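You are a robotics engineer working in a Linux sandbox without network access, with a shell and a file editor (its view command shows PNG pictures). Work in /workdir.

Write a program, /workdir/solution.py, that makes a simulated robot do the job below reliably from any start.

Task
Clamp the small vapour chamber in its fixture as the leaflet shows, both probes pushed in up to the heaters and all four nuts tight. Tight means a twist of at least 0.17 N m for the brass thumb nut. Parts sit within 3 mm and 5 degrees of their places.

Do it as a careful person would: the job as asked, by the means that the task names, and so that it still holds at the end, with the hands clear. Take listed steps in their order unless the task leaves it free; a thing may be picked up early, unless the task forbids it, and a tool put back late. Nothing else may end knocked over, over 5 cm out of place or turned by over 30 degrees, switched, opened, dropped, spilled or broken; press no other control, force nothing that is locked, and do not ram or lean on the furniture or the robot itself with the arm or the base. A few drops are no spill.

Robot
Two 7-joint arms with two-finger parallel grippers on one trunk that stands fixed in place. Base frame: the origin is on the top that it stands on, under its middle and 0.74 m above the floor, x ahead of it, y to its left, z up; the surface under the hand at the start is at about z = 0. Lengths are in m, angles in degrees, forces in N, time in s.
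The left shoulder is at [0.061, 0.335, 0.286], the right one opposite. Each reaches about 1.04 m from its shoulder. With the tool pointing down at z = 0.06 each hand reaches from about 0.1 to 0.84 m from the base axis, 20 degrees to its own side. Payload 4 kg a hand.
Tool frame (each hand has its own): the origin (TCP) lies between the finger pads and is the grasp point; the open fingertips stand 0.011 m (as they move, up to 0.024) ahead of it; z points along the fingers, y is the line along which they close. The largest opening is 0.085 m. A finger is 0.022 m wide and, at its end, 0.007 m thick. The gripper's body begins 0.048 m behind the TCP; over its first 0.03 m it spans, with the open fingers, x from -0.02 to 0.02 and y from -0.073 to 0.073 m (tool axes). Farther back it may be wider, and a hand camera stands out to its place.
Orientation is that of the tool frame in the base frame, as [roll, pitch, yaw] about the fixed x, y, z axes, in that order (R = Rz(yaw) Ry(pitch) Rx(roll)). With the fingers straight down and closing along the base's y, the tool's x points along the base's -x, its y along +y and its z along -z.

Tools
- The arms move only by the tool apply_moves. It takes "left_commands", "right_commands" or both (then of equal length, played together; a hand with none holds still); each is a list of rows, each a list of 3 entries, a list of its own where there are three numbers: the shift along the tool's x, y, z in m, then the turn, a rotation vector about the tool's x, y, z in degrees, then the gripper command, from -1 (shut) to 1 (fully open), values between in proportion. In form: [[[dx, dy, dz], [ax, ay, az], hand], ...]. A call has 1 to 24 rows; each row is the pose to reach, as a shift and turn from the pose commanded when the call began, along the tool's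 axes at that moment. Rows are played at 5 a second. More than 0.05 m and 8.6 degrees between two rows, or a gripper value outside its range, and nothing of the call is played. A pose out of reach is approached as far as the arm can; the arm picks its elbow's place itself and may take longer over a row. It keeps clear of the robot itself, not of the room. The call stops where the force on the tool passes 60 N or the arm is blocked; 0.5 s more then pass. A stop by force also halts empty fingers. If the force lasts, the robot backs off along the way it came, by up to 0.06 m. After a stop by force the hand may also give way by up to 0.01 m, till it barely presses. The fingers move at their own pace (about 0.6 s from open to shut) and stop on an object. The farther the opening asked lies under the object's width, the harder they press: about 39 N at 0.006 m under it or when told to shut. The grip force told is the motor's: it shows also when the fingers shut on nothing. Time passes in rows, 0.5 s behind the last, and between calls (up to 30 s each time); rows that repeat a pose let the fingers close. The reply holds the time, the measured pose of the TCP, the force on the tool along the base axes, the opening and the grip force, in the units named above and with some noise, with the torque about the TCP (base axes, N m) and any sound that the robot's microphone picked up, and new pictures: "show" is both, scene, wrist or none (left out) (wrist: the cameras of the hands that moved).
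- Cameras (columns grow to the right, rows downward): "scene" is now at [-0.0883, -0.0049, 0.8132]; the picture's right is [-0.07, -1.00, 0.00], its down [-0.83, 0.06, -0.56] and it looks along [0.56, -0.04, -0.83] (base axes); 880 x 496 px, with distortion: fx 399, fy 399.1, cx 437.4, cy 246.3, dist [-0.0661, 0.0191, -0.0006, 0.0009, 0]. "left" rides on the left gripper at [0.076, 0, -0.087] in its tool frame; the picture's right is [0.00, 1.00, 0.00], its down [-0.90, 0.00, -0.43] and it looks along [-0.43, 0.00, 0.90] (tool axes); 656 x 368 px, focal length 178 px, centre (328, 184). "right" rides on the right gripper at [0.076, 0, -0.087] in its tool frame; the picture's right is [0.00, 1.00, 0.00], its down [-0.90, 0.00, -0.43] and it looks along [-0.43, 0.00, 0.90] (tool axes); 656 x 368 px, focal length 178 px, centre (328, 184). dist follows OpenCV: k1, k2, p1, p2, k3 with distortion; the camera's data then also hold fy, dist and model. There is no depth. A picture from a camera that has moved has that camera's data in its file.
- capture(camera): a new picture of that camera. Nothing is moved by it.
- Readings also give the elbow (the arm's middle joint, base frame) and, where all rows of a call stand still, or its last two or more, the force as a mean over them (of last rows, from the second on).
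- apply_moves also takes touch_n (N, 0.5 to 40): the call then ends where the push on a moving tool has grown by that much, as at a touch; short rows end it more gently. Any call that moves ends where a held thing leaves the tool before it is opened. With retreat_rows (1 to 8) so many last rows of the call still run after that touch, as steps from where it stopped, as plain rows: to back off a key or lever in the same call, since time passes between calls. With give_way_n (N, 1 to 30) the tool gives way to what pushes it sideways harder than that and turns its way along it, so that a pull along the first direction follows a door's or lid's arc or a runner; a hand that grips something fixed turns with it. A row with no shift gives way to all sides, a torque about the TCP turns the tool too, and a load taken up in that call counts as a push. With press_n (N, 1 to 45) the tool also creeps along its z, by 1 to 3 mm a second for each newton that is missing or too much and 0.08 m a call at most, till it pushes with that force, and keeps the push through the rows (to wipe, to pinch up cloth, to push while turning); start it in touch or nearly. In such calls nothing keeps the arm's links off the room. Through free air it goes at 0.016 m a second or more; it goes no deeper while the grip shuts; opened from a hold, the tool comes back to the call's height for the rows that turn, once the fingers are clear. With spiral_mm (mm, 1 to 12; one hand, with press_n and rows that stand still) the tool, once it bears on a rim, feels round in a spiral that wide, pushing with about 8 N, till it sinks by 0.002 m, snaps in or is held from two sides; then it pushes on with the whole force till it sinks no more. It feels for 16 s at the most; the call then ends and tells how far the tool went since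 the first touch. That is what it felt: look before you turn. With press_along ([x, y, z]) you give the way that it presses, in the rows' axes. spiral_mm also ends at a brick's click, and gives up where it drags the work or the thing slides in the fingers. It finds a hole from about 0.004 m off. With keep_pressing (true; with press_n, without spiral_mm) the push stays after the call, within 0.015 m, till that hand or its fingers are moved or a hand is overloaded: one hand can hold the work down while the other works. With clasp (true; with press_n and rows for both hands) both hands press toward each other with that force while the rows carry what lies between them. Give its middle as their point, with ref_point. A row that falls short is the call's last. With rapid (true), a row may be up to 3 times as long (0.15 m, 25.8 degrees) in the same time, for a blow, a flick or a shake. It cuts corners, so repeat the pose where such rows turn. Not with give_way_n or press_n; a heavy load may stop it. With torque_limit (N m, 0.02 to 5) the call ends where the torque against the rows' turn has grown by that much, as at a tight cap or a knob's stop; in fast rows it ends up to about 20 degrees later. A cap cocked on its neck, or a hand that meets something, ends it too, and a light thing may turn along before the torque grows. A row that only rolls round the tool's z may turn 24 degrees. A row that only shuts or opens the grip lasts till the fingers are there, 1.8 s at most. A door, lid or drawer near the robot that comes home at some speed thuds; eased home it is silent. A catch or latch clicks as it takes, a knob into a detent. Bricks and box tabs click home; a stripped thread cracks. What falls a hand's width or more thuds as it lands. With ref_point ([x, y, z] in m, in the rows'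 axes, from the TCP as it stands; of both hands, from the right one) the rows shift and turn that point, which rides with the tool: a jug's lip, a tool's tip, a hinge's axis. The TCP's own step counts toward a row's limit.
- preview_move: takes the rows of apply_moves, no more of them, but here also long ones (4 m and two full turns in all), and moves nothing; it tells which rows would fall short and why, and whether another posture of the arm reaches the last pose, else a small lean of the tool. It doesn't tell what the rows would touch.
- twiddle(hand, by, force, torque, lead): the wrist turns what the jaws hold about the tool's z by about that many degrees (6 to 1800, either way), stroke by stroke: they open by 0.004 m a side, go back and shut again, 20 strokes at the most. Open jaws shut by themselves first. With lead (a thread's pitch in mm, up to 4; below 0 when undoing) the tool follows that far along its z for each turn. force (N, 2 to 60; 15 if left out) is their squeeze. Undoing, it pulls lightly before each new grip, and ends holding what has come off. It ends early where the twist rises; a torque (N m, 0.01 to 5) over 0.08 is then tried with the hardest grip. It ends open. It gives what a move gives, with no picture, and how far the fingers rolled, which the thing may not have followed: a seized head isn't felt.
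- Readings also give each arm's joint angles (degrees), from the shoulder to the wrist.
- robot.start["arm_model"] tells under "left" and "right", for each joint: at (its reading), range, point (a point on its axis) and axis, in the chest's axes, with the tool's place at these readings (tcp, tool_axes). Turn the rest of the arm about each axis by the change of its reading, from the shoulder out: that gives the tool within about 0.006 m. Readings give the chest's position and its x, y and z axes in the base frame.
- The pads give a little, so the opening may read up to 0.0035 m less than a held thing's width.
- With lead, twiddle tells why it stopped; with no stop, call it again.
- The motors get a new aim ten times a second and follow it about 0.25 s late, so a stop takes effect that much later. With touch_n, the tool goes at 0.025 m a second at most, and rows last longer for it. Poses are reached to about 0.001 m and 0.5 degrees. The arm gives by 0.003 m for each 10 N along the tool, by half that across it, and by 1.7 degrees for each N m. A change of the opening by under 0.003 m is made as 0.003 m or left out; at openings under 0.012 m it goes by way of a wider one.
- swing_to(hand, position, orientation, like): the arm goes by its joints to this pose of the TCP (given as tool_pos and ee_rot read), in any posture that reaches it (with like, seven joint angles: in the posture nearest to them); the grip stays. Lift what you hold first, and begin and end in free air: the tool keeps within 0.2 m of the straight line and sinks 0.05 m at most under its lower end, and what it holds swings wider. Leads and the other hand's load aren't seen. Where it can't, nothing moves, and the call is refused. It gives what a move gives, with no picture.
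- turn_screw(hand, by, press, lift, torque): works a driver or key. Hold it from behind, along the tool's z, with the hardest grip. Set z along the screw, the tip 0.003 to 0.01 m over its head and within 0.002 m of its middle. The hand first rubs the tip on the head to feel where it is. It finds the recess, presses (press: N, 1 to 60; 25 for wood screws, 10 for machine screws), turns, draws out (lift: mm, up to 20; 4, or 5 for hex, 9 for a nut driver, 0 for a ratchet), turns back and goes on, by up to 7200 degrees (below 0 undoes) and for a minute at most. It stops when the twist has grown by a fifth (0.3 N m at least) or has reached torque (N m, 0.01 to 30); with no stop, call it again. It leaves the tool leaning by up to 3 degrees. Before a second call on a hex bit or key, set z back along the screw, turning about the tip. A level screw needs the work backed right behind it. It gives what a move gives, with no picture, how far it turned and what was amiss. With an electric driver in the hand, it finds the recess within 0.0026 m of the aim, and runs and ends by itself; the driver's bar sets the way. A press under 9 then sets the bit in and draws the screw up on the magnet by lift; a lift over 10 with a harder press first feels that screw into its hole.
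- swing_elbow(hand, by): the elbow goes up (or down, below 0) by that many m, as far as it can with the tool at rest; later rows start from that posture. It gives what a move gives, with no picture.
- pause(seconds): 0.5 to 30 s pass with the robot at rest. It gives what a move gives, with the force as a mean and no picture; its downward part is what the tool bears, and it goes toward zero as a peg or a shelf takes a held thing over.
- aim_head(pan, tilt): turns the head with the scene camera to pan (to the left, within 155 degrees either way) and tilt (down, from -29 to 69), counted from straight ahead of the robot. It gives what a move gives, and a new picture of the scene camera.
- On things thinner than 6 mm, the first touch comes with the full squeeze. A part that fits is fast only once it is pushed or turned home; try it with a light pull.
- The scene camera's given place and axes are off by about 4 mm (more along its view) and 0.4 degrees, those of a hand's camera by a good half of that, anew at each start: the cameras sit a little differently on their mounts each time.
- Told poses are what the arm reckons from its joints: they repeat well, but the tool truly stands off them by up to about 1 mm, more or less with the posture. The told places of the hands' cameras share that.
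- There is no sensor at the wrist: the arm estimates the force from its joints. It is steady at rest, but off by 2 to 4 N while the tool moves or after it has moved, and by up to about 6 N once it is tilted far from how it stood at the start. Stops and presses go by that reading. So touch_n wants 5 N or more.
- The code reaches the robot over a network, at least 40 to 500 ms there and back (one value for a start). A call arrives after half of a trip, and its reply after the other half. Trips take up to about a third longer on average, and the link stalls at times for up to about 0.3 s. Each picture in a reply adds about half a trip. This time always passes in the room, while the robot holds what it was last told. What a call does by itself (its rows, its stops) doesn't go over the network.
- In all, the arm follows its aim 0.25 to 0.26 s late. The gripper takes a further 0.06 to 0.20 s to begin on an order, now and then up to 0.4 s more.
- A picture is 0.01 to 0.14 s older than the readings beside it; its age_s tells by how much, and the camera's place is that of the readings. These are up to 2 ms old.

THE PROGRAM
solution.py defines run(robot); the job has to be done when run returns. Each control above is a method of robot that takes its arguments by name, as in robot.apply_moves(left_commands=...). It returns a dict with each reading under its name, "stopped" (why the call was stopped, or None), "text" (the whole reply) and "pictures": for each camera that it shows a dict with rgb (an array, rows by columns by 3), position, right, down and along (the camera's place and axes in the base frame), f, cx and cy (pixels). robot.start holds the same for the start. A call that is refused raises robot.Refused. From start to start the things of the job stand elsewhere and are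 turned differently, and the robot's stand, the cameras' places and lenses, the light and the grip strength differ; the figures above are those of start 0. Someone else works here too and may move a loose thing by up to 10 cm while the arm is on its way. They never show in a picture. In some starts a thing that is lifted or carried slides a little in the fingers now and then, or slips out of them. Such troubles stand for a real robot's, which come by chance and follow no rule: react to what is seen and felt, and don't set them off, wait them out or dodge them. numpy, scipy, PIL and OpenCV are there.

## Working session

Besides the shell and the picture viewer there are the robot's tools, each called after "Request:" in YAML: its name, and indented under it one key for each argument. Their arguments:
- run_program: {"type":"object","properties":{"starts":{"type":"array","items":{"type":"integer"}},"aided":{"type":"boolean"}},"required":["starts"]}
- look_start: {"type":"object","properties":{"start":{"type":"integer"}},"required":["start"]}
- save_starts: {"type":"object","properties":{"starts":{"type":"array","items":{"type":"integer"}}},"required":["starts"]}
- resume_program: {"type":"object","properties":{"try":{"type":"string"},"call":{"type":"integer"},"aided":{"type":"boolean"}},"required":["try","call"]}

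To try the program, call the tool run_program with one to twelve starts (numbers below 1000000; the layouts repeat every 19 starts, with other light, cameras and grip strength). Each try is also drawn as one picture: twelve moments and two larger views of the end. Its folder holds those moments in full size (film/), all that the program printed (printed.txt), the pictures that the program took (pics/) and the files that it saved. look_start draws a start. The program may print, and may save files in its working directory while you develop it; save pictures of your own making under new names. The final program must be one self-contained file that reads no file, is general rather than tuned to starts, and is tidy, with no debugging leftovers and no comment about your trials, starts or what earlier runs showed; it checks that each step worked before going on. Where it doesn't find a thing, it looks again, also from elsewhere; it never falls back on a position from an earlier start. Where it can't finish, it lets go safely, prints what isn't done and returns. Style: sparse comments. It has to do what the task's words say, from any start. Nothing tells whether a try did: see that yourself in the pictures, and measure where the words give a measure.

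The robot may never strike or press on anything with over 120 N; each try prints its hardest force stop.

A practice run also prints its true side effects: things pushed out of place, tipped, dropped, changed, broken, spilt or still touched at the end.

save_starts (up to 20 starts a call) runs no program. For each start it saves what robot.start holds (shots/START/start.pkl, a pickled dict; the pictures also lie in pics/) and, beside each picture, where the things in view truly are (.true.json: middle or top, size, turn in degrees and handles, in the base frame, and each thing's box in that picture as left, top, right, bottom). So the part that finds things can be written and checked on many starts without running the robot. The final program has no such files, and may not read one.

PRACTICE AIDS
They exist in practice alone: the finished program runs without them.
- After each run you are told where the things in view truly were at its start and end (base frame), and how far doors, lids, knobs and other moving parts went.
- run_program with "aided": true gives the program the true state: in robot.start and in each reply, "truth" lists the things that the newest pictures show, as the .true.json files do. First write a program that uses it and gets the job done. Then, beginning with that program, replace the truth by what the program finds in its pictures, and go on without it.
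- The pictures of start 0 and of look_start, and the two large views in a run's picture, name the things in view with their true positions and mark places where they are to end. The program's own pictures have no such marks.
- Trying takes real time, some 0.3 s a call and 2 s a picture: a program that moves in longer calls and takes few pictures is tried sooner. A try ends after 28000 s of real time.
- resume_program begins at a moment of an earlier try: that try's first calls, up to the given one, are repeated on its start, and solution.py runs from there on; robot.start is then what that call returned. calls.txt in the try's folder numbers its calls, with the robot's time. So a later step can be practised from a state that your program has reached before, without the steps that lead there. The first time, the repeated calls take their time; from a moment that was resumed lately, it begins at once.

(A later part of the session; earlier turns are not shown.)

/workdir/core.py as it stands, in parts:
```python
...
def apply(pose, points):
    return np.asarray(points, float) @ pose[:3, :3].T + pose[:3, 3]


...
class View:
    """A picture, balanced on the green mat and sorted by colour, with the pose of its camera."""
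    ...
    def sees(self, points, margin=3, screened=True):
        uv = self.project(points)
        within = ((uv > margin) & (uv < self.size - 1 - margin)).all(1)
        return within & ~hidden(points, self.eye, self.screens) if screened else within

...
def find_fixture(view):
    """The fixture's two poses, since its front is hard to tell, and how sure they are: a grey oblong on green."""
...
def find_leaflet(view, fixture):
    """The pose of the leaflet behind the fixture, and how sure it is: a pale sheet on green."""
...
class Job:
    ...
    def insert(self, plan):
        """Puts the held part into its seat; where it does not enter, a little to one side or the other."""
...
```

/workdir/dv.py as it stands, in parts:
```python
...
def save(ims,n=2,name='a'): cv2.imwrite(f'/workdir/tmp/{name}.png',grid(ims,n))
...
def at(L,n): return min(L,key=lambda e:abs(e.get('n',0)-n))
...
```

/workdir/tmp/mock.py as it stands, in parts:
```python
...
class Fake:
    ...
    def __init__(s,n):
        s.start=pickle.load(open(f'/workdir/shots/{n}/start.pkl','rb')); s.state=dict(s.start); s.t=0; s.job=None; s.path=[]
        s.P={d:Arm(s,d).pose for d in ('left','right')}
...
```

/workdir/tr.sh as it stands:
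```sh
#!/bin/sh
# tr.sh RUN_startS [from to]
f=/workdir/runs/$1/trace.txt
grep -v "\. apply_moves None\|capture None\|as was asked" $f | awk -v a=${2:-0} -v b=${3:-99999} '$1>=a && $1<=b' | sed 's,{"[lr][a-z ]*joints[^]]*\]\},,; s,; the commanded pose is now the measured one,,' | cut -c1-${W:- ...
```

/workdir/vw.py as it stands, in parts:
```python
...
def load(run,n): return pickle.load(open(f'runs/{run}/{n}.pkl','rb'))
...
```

View /workdir/tmp/a.png

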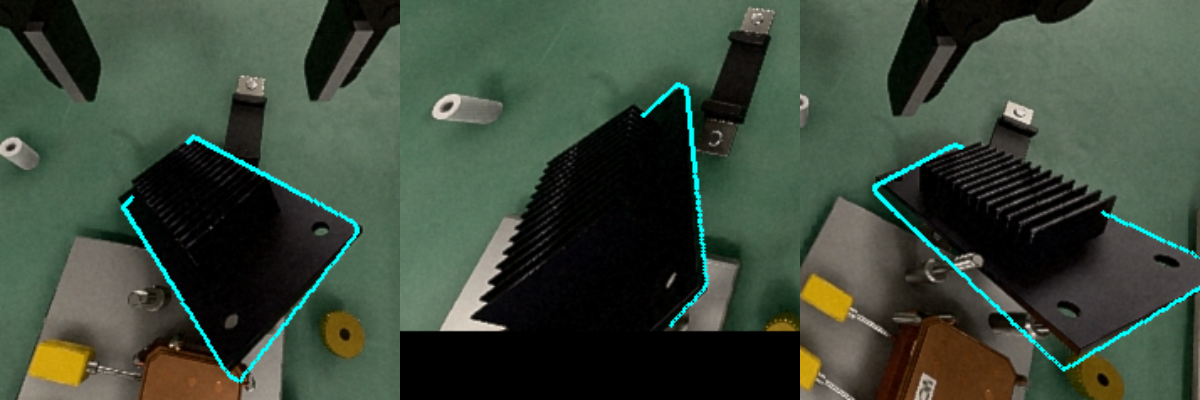

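```bash
cd /workdir && f() { W=170 ./tr.sh $1 $2 $3 | grep -v "aim_head\|gauge\|^ *[0-9]* *[0-9.]* glance\|TROUBLE\|stops so far.*hardest.*aim\|PREVIEW\|slipped\|swing_to\|blocked\|passed its\|twiddle\|screw\|set_down\| take " | sed "s/{'stops so far[^}]*}//; s/apply_moves //; s/: left the tool.*//" | cut -c1-135; }; f 018_start6 1112 1900 | awk 'NR<=62'
```

```text
1128 1728.4 study sink [374.8 115.4  15.6] F[-30. 125.  16.]t0 s0.70 TRUTH [-29. 126.  21.]t6 cpu8
1128 1728.4 plan <L c5.7 sink[339.6 134.2   4.4] y-43 t0 s0.64 p1.2S w50 t0,0 heat sink> 
1148 1766.8 insert heat sink [ 0.   0.3 -1.1 -0.  -0.2 -0.2] 
1152 1771.1 plan <L c6.5 sleeve[435.6  13.7  13. ] y0 t0 s0.92 p1.3 w16 t0,0 sleeve 1> 
1163 1788.0   . INJECTED end
1175 1798.0 study sleeve [341.6  73.4 111. ] F[-27.  61.  83.]t0 s0.27 TRUTH [-162.  141.   13.]t0 [-4. 67. 61.]t90 cpu4
1175 1798.0 plan <L c2.1 sleeve[343.1  71.7  82.2] y0 t0 s0.23 p0.8S w16 t0,0 sleeve 1 ENTERED> 
1179 1807.8 agrees True sleeve[343.1  70.8  82.2] y0 t0 s0.14 p1.0S 
1182 1813.5 PRINT Trying again: the fingers closed to 6 mm on the sleeve.
1194 1823.8 study sleeve [341.9  70.6  81.9] F[-28.  62.  68.]t0 s0.22 TRUTH [-162.  141.   13.]t0 [-4. 67. 61.]t90 cpu5
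1203 1836.4 audit  -> None 
1203 1836.4 plan <R c6.4 sleeve[208.  151.9  13. ] y0 t0 s0.96 p1.6 w16 t0,0 sleeve 1> 
1225 1870.0 insert sleeve 1 [-0.6  0.   0.5 -0.2 -0.   0.2] 
1229 1874.4 plan <L c6.6 sleeve[ 215.1 -176.5   13. ] y0 t0 s0.96 p1.1 w16 t0,0 sleeve 2> 
1248 1904.7   . INJECTED end
1260 1914.9 study sleeve [399.3 -51.1 109.9] F[28. 62. 70.]t0 s0.22 TRUTH [-28.  61.  66.]t0 [  18. -152.    7.]t90 [-3. 67. 61.]t90 cp
1269 1926.8 study sleeve [398.1  73.3  70. ] F[28. 62. 77.]t0 s0.11 TRUTH [-28.  61.  66.]t0 [-3. 67. 61.]t90 cpu5
1278 1939.8 audit  -> None 
1278 1939.8 plan <L c7.1 sleeve[ 303.2 -297.2   13. ] y0 t0 s0.94 p0.7 w16 t0,0 sleeve 2> 
1291 1958.3   . INJECTED end
1303 1968.5 study sleeve [397.9 -50.8 110.1] F[27. 62. 69.]t0 s0.25 TRUTH [  76. -224.    7.]t90 [-28.  61.  66.]t0 [  18. -152.    7.]
1312 1980.4 study sleeve [397.3  73.1  68.4] F[28. 62. 76.]t0 s0.11 TRUTH [-28.  61.  66.]t0 [-3. 67. 61.]t90 cpu5
1321 1993.0 audit  -> None 
1330 2000.1 study sleeve [ 387.1 -139.     8. ] F[  18. -151.    8.]t90 s0.92 TRUTH [  76. -224.    7.]t90 [  18. -152.    7.]t90 
1330 2000.1 plan <L c22.8 sleeve[ 387.1 -140.2    7.6] y61 t90 s0.78 p1.0S w16 t30,60 via[226.9  40.7  12.6]y60t0> cpu4
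1344 2027.2 feel [ 7.3  0.3 -4.2 -0.  -0.1 -0.2] F[ 1.5 -1.5  2.8] 
1356 2040.0 study sleeve [226.9  40.7  12.6] F[-144.   29.   13.]t0 s0.94 TRUTH [-28.  61.  66.]t0 [-144.   28.   13.]t0 [-3. 67. 61.]t
1356 2040.0 plan <L c3.9 sleeve[225.6  39.8  12.6] y0 t0 s0.92 p1.0S w16 t0,0 sleeve 2> 
1373 2064.6 insert sleeve 2 [ 0.1 -0.1 -0.3 -0.2 -0.1  0. ] 
1386 2076.7 study sleeve [ 444.9 -212.3    8. ] F[ 131. -214.   80.]t90 s0.05 TRUTH [  76. -224.    7.]t90 [ 28. -62.  66.]t0 cpu4
1395 2088.1 study sleeve [ 445.9 -212.5    8. ] F[ 138. -207.   72.]t90 s0.03 TRUTH [  76. -224.    7.]t90 [ 28. -62.  66.]t0 cpu5
1404 2100.0 study sleeve [ 446.  -212.4    8. ] F[ 136. -208.   78.]t90 s0.05 TRUTH [  76. -224.    7.]t90 [ 28. -62.  66.]t0 cpu5
1413 2111.8 study sleeve [ 445.8 -212.4    8. ] F[  76. -222.    8.]t90 s0.95 TRUTH [  76. -224.    7.]t90 [ 28. -62.  66.]t0 cpu4
1413 2111.8 plan <R c18.7 sleeve[ 447.  -211.     7.6] y-81 t90 s0.95 p1.0S w16 t30,60 via[ 437.7 -198.6   12.6]y-210t0> cpu5
1437 2156.2 feel [ 7.1 -0.1 -3.2 -0.1  0.4  0.1] F[ 1.5 -3.1 -0.1] 
1449 2169.2 study sleeve [ 437.7 -198.6   12.6] F[ 157. -194.   40.]t90 s0.14 TRUTH [  70. -211.   13.]t0 [ 28. -62.  66.]t0 cpu4
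1449 2169.2 plan <R c3.9 sleeve[ 439.6 -199.5   13. ] y0 t0 s0.95 p1.0 w16 t0,0 sleeve 3> 
1471 2197.8 insert sleeve 3 [-0.4 -0.2  0.3 -0.1  0.2  0.1] 
1489 2216.0 study sleeve [528.3 608.1   8. ] F[157. 613.  16.]t71 s0.09 TRUTH  cpu4
1489 2216.0 plan <L c4.7 sleeve[337.9 262.7  13. ] y0 t0 s0.46 p1.6 w16 t0,0 sleeve 4> 
1492 2226.7 plan <L c4.5 sleeve[360.9 133.5  13. ] y0 t0 s0.36 p0.9 w16 t0,0 sleeve 4> 
1505 2240.3 study sleeve [530.3 132.2   8. ] F[187. 148.  81.]t90 s0.05 TRUTH [28. 62. 66.]t0 [-28.  61.  66.]t0 [-3. 67. 61.]t90 cpu5
1515 2256.6 study sleeve [569.  608.5   8. ] F[186. 620.  20.]t90 s0.08 TRUTH  cpu5
1515 2256.6 plan <L c9.5 sleeve[358.4 106.2  13. ] y0 t0 s0.31 p0.9 w16 t12,12 sleeve 4> 
1529 2276.8 study sleeve [358.4 106.2  13. ] F[118.  56.  59.]t76 s0.06 TRUTH [28. 62. 66.]t0 [-28.  61.  66.]t0 [ 28. -62.  66.]t0 [-3
1538 2290.4 study sleeve [522.1 -99.    8. ] F[ 173. -130.   72.]t90 s0.05 TRUTH [ 28. -62.  66.]t0 cpu6
1553 2313.5 study sleeve [602.2 622.9   8. ] F[233. 637.  40.]t90 s0.07 TRUTH  cpu4
1553 2313.5 follow sleeve[602.2 622.9   8. ] y90 t90 s0.27 p0.8 -> None cpu7
1553 2313.5 plan <L c6.8 sleeve[731.2 601.3  13. ] y0 t0 s0.30 p0.8 w16 t12,12 sleeve 4> 
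1565 2328.8 study sleeve [731.2 601.3  13. ] F[352. 648.  60.]t79 s0.06 TRUTH  cpu5
1574 2342.7 study sleeve [653.9 637.3   8. ] F[267. 648.  45.]t90 s0.04 TRUTH  cpu4
1583 2355.9 study sleeve [546.4 643.6   8. ] F[148. 623.  12.]t90 s0.06 TRUTH  cpu4
1583 2355.9 PRINT Trying again: no sleeve can be taken.
1592 2368.1 study sleeve [549.4 645.2   8. ] F[153. 632.  26.]t87 s0.06 TRUTH  cpu4
1601 2381.2 study sleeve [486.9 645.3   8. ] F[123. 642.  43.]t89 s0.13 TRUTH  cpu4
1610 2394.7 study sleeve [468.3 645.3   8. ] F[171. 632.  20.]t90 s0.06 TRUTH  cpu4
1619 2408.2 study sleeve [432.5 645.4   8. ] F[128. 632.  20.]t90 s0.07 TRUTH  cpu5
1628 2422.3 study sleeve [412.8 645.3   8. ] F[119. 640.  24.]t31 s0.04 TRUTH  cpu5
1637 2436.3 study sleeve [377.6 645.5   8. ] F[ 32. 651. 107.]t67 s0.11 TRUTH  cpu4
1647 2451.8 study sleeve [534.4 236.8   8. ] F[190. 182.  83.]t90 s0.05 TRUTH  cpu5
1657 2468.3 study sleeve [551.8 645.7   8. ] F[168. 648.  39.]t90 s0.04 TRUTH  cpu5
1666 2482.7 study sleeve [368.7 648.7   8. ] F[ 19. 637.  20.]t90 s0.05 TRUTH  cpu6
```

```bash
cd /workdir && for r in runs/018_*; do echo $r $(date -r $r/solution.py +%H:%M) $(date -r $r/pics/000_scene.png +%H:%M) $(date -r $r/trace.txt +%H:%M) $(tail -1 $r/trace.txt); done; f() { W=170 ./tr.sh $1 $2 $3 | grep -v "aim_head\|gauge\|^ *[0-9]* *[0-9.]* glance\|TROUBLE\|stops so far.*hardest.*aim\|PREVIEW\|slipped\|swing_to\|blocked\|passed its\|twiddle\|screw\|set_down\| take \| insert \|audit" | sed "s/{'stops so far[^}]*}//; s/apply_moves //; s/: left the tool.*//" | cut -c1-125; }; f 018_start2 0 1300 | grep -v "plan .*t0,0 [a-z]* *[a-z0-9]*> *$" | awk 'NR<=75'
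```

```text
runs/018_start10 03:29 00:00 03:32 172 199.2 END cpu 33
runs/018_start11 03:29 00:00 03:50 654 1201.5 END cpu 451
runs/018_start2 03:29 00:00 04:18 1898 3230.8 END cpu 638
runs/018_start5 03:29 00:00 03:55 951 1666.3 END cpu 518
runs/018_start6 03:29 00:00 04:13 1867 2819.0 END cpu 833
runs/018_start7 03:29 00:00 04:06 788 2281.1 END cpu 93
  79  125.1 plan <L c10.3 heater[260.2 401.8  11.5] y57 t0 s0.85 p1.5 w20 t12,12 heater 2> 
  94  148.9   . INJECTED hover
  98  153.4 feel [ -3.    0.7 -10.1   0.   -0.2   0. ] F[ 1.4 -0.5 -0.8] 
 112  168.4 study heater [370.3 -10.2  37.5] F[ -0. -21.  29.]t2 s0.71 TRUTH [  0. -21.  30.]t0 [ 0. 19. 30.]t0 
 176  256.5   . INJECTED push
 183  264.3 plan <R c9.1 chamber[429.6 213.9   2.2] y-83 t0 s0.90 p1.2 w80 t0,0 via[257.3 190.5   2.8]y0t0> 
 198  285.6 feel [ 0.9  0.8 -6.5  0.1  0.1 -0.3] F[-1.1 -1.6 -1.7] 
 215  311.8   . INJECTED hover
 220  317.1 feel [-0.4  0.7 -9.9 -0.1  0.  -0.3] F[-1.6  0.   0.9] 
 232  327.8 study chamber [370.5   9.8  50.8] F[ 1. -7. 42.]t2 s0.83 TRUTH [ 0. -7. 42.]t0 
 249  350.3 agrees False sink[566.  413.5   4. ] y-252 t0 s0.86 p1.0 
 260  363.9   . INJECTED route
 272  374.7 study sink [546.5 407.6  14.1] F[176. 397.  16.]t0 s0.86 TRUTH [177. 397.  16.]t0 
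 284  397.4   . INJECTED route
 296  408.2 study sink [369.8  64.6 103.4] F[ -2. 109.  63.]t45 s0.32 TRUTH [  3. 114.  63.]t40 cpu8
 296  408.2 plan NONE sink[369.1 111.1  55.3] y88 t45 s0.44 p1.1S 
 305  424.9 study sink [369.1 111.1  55.3] F[ -4. 104.  16.]t180 s0.35 TRUTH [  3. 114.  63.]t40 cpu8
 305  424.9 plan NONE sink[365.4 114.6  28.5] y56 t0 s0.35 p1.0S 
 315  441.4 study sink [365.4 114.6  28.5] F[ -5. 102.  20.]t180 s0.28 TRUTH [  3. 114.  63.]t40 cpu9
 315  441.4 plan NONE sink[364.5 112.8  32.1] y-122 t0 s0.23 p0.9S 
 324  457.3 study sink [364.5 112.8  32.1] F[  2. 116.  62.]t41 s0.38 TRUTH [  3. 114.  63.]t40 cpu8
 327  469.8 follow sink[372.  118.6  53.6] y82 t41 s0.62 p1.0S -> None 
 333  473.6 follow sink[371.4 118.6  53.6] y82 t41 s0.60 p0.9S -> None 
 342  490.0 follow sink[371.7 118.6  53.6] y82 t41 s0.57 p0.9S -> None 
 352  506.7 follow sink[372.1 118.3  53.6] y82 t41 s0.56 p0.9S -> None 
 371  536.7   . stopped in row 3 (right hand): the held thing left the tool  [0.6779, -0.6494, 0.1514] [0.1, -2.0, 0
 381  549.0 follow sink[ 697.8 -634.4    4. ] y1 t0 s0.22 p2.3 -> None 
 394  563.7 follow sink[371.9 118.4  53.6] y82 t41 s0.55 p0.9S -> None 
 403  578.9 follow sink[371.6 118.5  53.6] y82 t41 s0.60 p0.9S -> None 
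 409  586.7 follow sink[372.  118.5  53.6] y82 t41 s0.57 p0.9S -> None 
 420  602.8 follow sink[371.8 118.5  53.6] y82 t41 s0.57 p0.9S -> None 
 426  610.8 follow sink[371.7 118.6  53.6] y82 t41 s0.58 p0.9S -> None 
 435  625.5 follow sink[372.1 118.2  53.6] y81 t41 s0.56 p0.9S -> None 
 441  631.0 follow sink[372.1 118.5  53.6] y82 t41 s0.56 p0.9S -> None 
 447  635.8 follow sink[372.  118.4  53.6] y82 t41 s0.57 p0.9S -> None 
 456  644.3 study sink [346.6  10.7   0.5] F[ -8. 143.  52.]t30 s0.34 TRUTH [  3. 115.  62.]t40 cpu9
 465  662.8 study sink [362.  146.8  42. ] F[-1. 83. 28.]t180 s0.40 TRUTH [  3. 115.  62.]t40 cpu8
 475  685.5 study sink [170.  340.9   0.5] F[-349.  310.   28.]t0 s0.00 TRUTH  cpu7
 478  695.7 follow sink[432.9  55.2   4. ] y-243 t0 s0.13 p1.3 -> None 
 489  708.4 study sink [470.  340.5   0.5] F[  4. 111.  38.]t0 s0.25 TRUTH  cpu5
 498  721.2 study sink [373.5 121.6  26.7] F[-13.  83.  16.]t180 s0.34 TRUTH [  3. 114.  63.]t40 cpu9
 501  737.0 follow sink[355.5  93.7  28.5] y63 t0 s0.16 p1.1S -> None 
 510  748.1 study sink [ 169.2 -319.1    0.5] F[-347. -329.   23.]t0 s0.00 TRUTH  
 513  754.8 follow sink[355.5  93.7  28.5] y63 t0 s0.16 p1.1S -> None 
 525  771.1 study sink [ 469.2 -319.5    0.5] F[ 154. -152.   76.]t115 s0.06 TRUTH  
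 529  781.1 follow sink[300.7 320.1   4. ] y-238 t0 s0.20 p1.8 -> None 
 532  783.7 follow sink[355.5  93.7  28.5] y63 t0 s0.16 p1.1S -> None 
 541  794.3 study sink [169.6  10.9   0.5] F[-387.    2.   90.]t0 s0.11 TRUTH  
 544  799.7 follow sink[354.3  94.1  28.5] y60 t0 s0.24 p1.0S -> None 
 553  807.2 study sink [469.6  10.5   0.5] F[ -1. 118.  68.]t38 s0.26 TRUTH [  3. 115.  62.]t40 cpu7
 562  822.0 study sink [370.5 121.   59.4] F[  1. 115.  61.]t41 s0.41 TRUTH [  3. 115.  62.]t40 cpu8
 566  838.0 follow sink[371.9 117.3  52.9] y84 t41 s0.60 p1.0S -> None 
 566  838.0 PRINT Trying again: no sink is to be found.
 575  847.2 sits chamber False 
 575  847.2 plan <L c12.5 sink[372.2 117.7  52.9] y83 t41 s0.54 p0.9S w50 t27,15 via[197.4 220.6   4.6]y-225t0> 
 583  858.4 agrees True sink[372.  117.7  52.9] y83 t41 s0.60 p1.0S 
 592  874.4 feel [-1.3  0.  -6.1 -0.1 -0.   0.2] F[ 1.5  0.  -1.6] 
 611  904.4 study sink [197.4 220.6   4.6] F[-172.  209.   16.]t0 s0.86 TRUTH [-171.  209.   15.]t0 cpu3
 616  911.8 agrees True sink[198.6 218.8   4.6] y-46 t0 s0.56 p1.0S 
 672  997.2   . INJECTED end
 684 1007.8 study sleeve [397.5 -51.2 111.7] F[28. 63. 69.]t0 s0.18 TRUTH [-115. -179.    7.]t90 [-29.  61.  66.]t0 cpu7
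 693 1021.8 study sleeve [397.4  73.3  69.6] F[28. 61. 65.]t1 s0.07 TRUTH [-29.  61.  66.]t0 cpu6
 702 1035.5 sits probe 2 False 
 716 1055.9   . INJECTED hover
 721 1061.8 feel [  0.3  -0.1 -25.5  -0.   -0.    0.2] F[-0.5 -0.4 -0.3] 
 734 1073.0 study sleeve [397.6 -51.7  89. ] F[ 28. -62.  67.]t0 s0.82 TRUTH [-115. -179.    7.]t90 [-29.  61.  66.]t0 [ 28. 
 743 1083.5 plan <L c9.5 sleeve[ 178.6 -324.1   13. ] y0 t0 s0.91 p0.9 w16 t12,12 sleeve 3> 
 775 1128.4 study sleeve [ 253.9 -167.5    8. ] F[-115. -179.    8.]t90 s0.93 TRUTH [-115. -179.    7.]t90 [ 28. -63.  66.]t0
 775 1128.4 plan <L c28.6 sleeve[ 254.9 -169.4    8.5] y55 t90 s0.76 p1.0S w16 t33,60 via[ 256.3 -229.2   13.5]y-270t0> cpu12
 779 1149.9 agrees False sleeve[ 253.8 -169.5    8.5] y55 t90 s0.70 p1.0S 
 779 1149.9 plan <L c7.1 sleeve[ 253.8 -169.5    8.5] y55 t90 s0.70 p1.0S w26.0 t0,0 via[ 286.4 -139.2    8.5]y-209t90> cpu12
 792 1179.8 feel [-0.2  0.4 -5.9 -0.   0.   0.2] F[-1.5 -0.4 -0.7] 
 804 1190.4 study sleeve [ 286.4 -139.2    8.5] F[ -84. -151.    8.]t90 s0.96 TRUTH [ -83. -151.    7.]t90 [ 28. -63.  66.]t0
 804 1190.4 plan <R c19.0 sleeve[ 285.1 -139.8    8.5] y-50 t90 s0.96 p1.0S w16 t30,60 via[ 346.4 -169.3   13.5]y-60t0> cpu6
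 823 1232.7 feel [ 6.1  0.1 -2.9 -0.   0.  -0.4] F[-1.6 -3.4  0.4] 
```

```bash
cd /workdir && cat > tmp/matmap.py <<'E'
import sys; sys.path.insert(0,'/workdir')
from dv import *
ims=[]
for n in range(19):
    s=pickle.load(open(f'shots/{n}/start.pkl','rb')); p=s['pictures']['scene']; v=View(p)
    poses,sure=find_fixture(v); L=[find_leaflet(v,q) for q in poses]; k=int(L[1][1]>L[0][1]); F=poses[k]
    xs,ys=np.arange(600,-700,-5),np.arange(950,-950,-5)
    pts=np.stack([*np.meshgrid(xs,ys,indexing='ij'),np.zeros((len(xs),len(ys)))],-1); P=apply(F,pts.reshape(-1,3))
    rgb=cv2.undistort(np.array(p['rgb']),np.array([[p['f'],0,p['cx']],[0,p['f'],p['cy']],[0,0,1]]),np.array(p['dist'],float))
    im=(rgb[v.at(P)]*v.sees(P)[:,None]).reshape(len(xs),len(ys),3)[...,::-1].astype(np.uint8).copy()
    for y in (-500,500,-700,700): cv2.line(im,((950-y)//5,0),((950-y)//5,260),(0,255,255),1)
    for x in (-400,0,300): cv2.line(im,(0,(600-x)//5),(380,(600-x)//5),(0,255,255),1)
    cv2.putText(im,str(n),(5,20),0,.7,(0,0,255),2); ims.append(im)
save(ims,5)
E
python3 tmp/matmap.py
```

```text
(no output)
```

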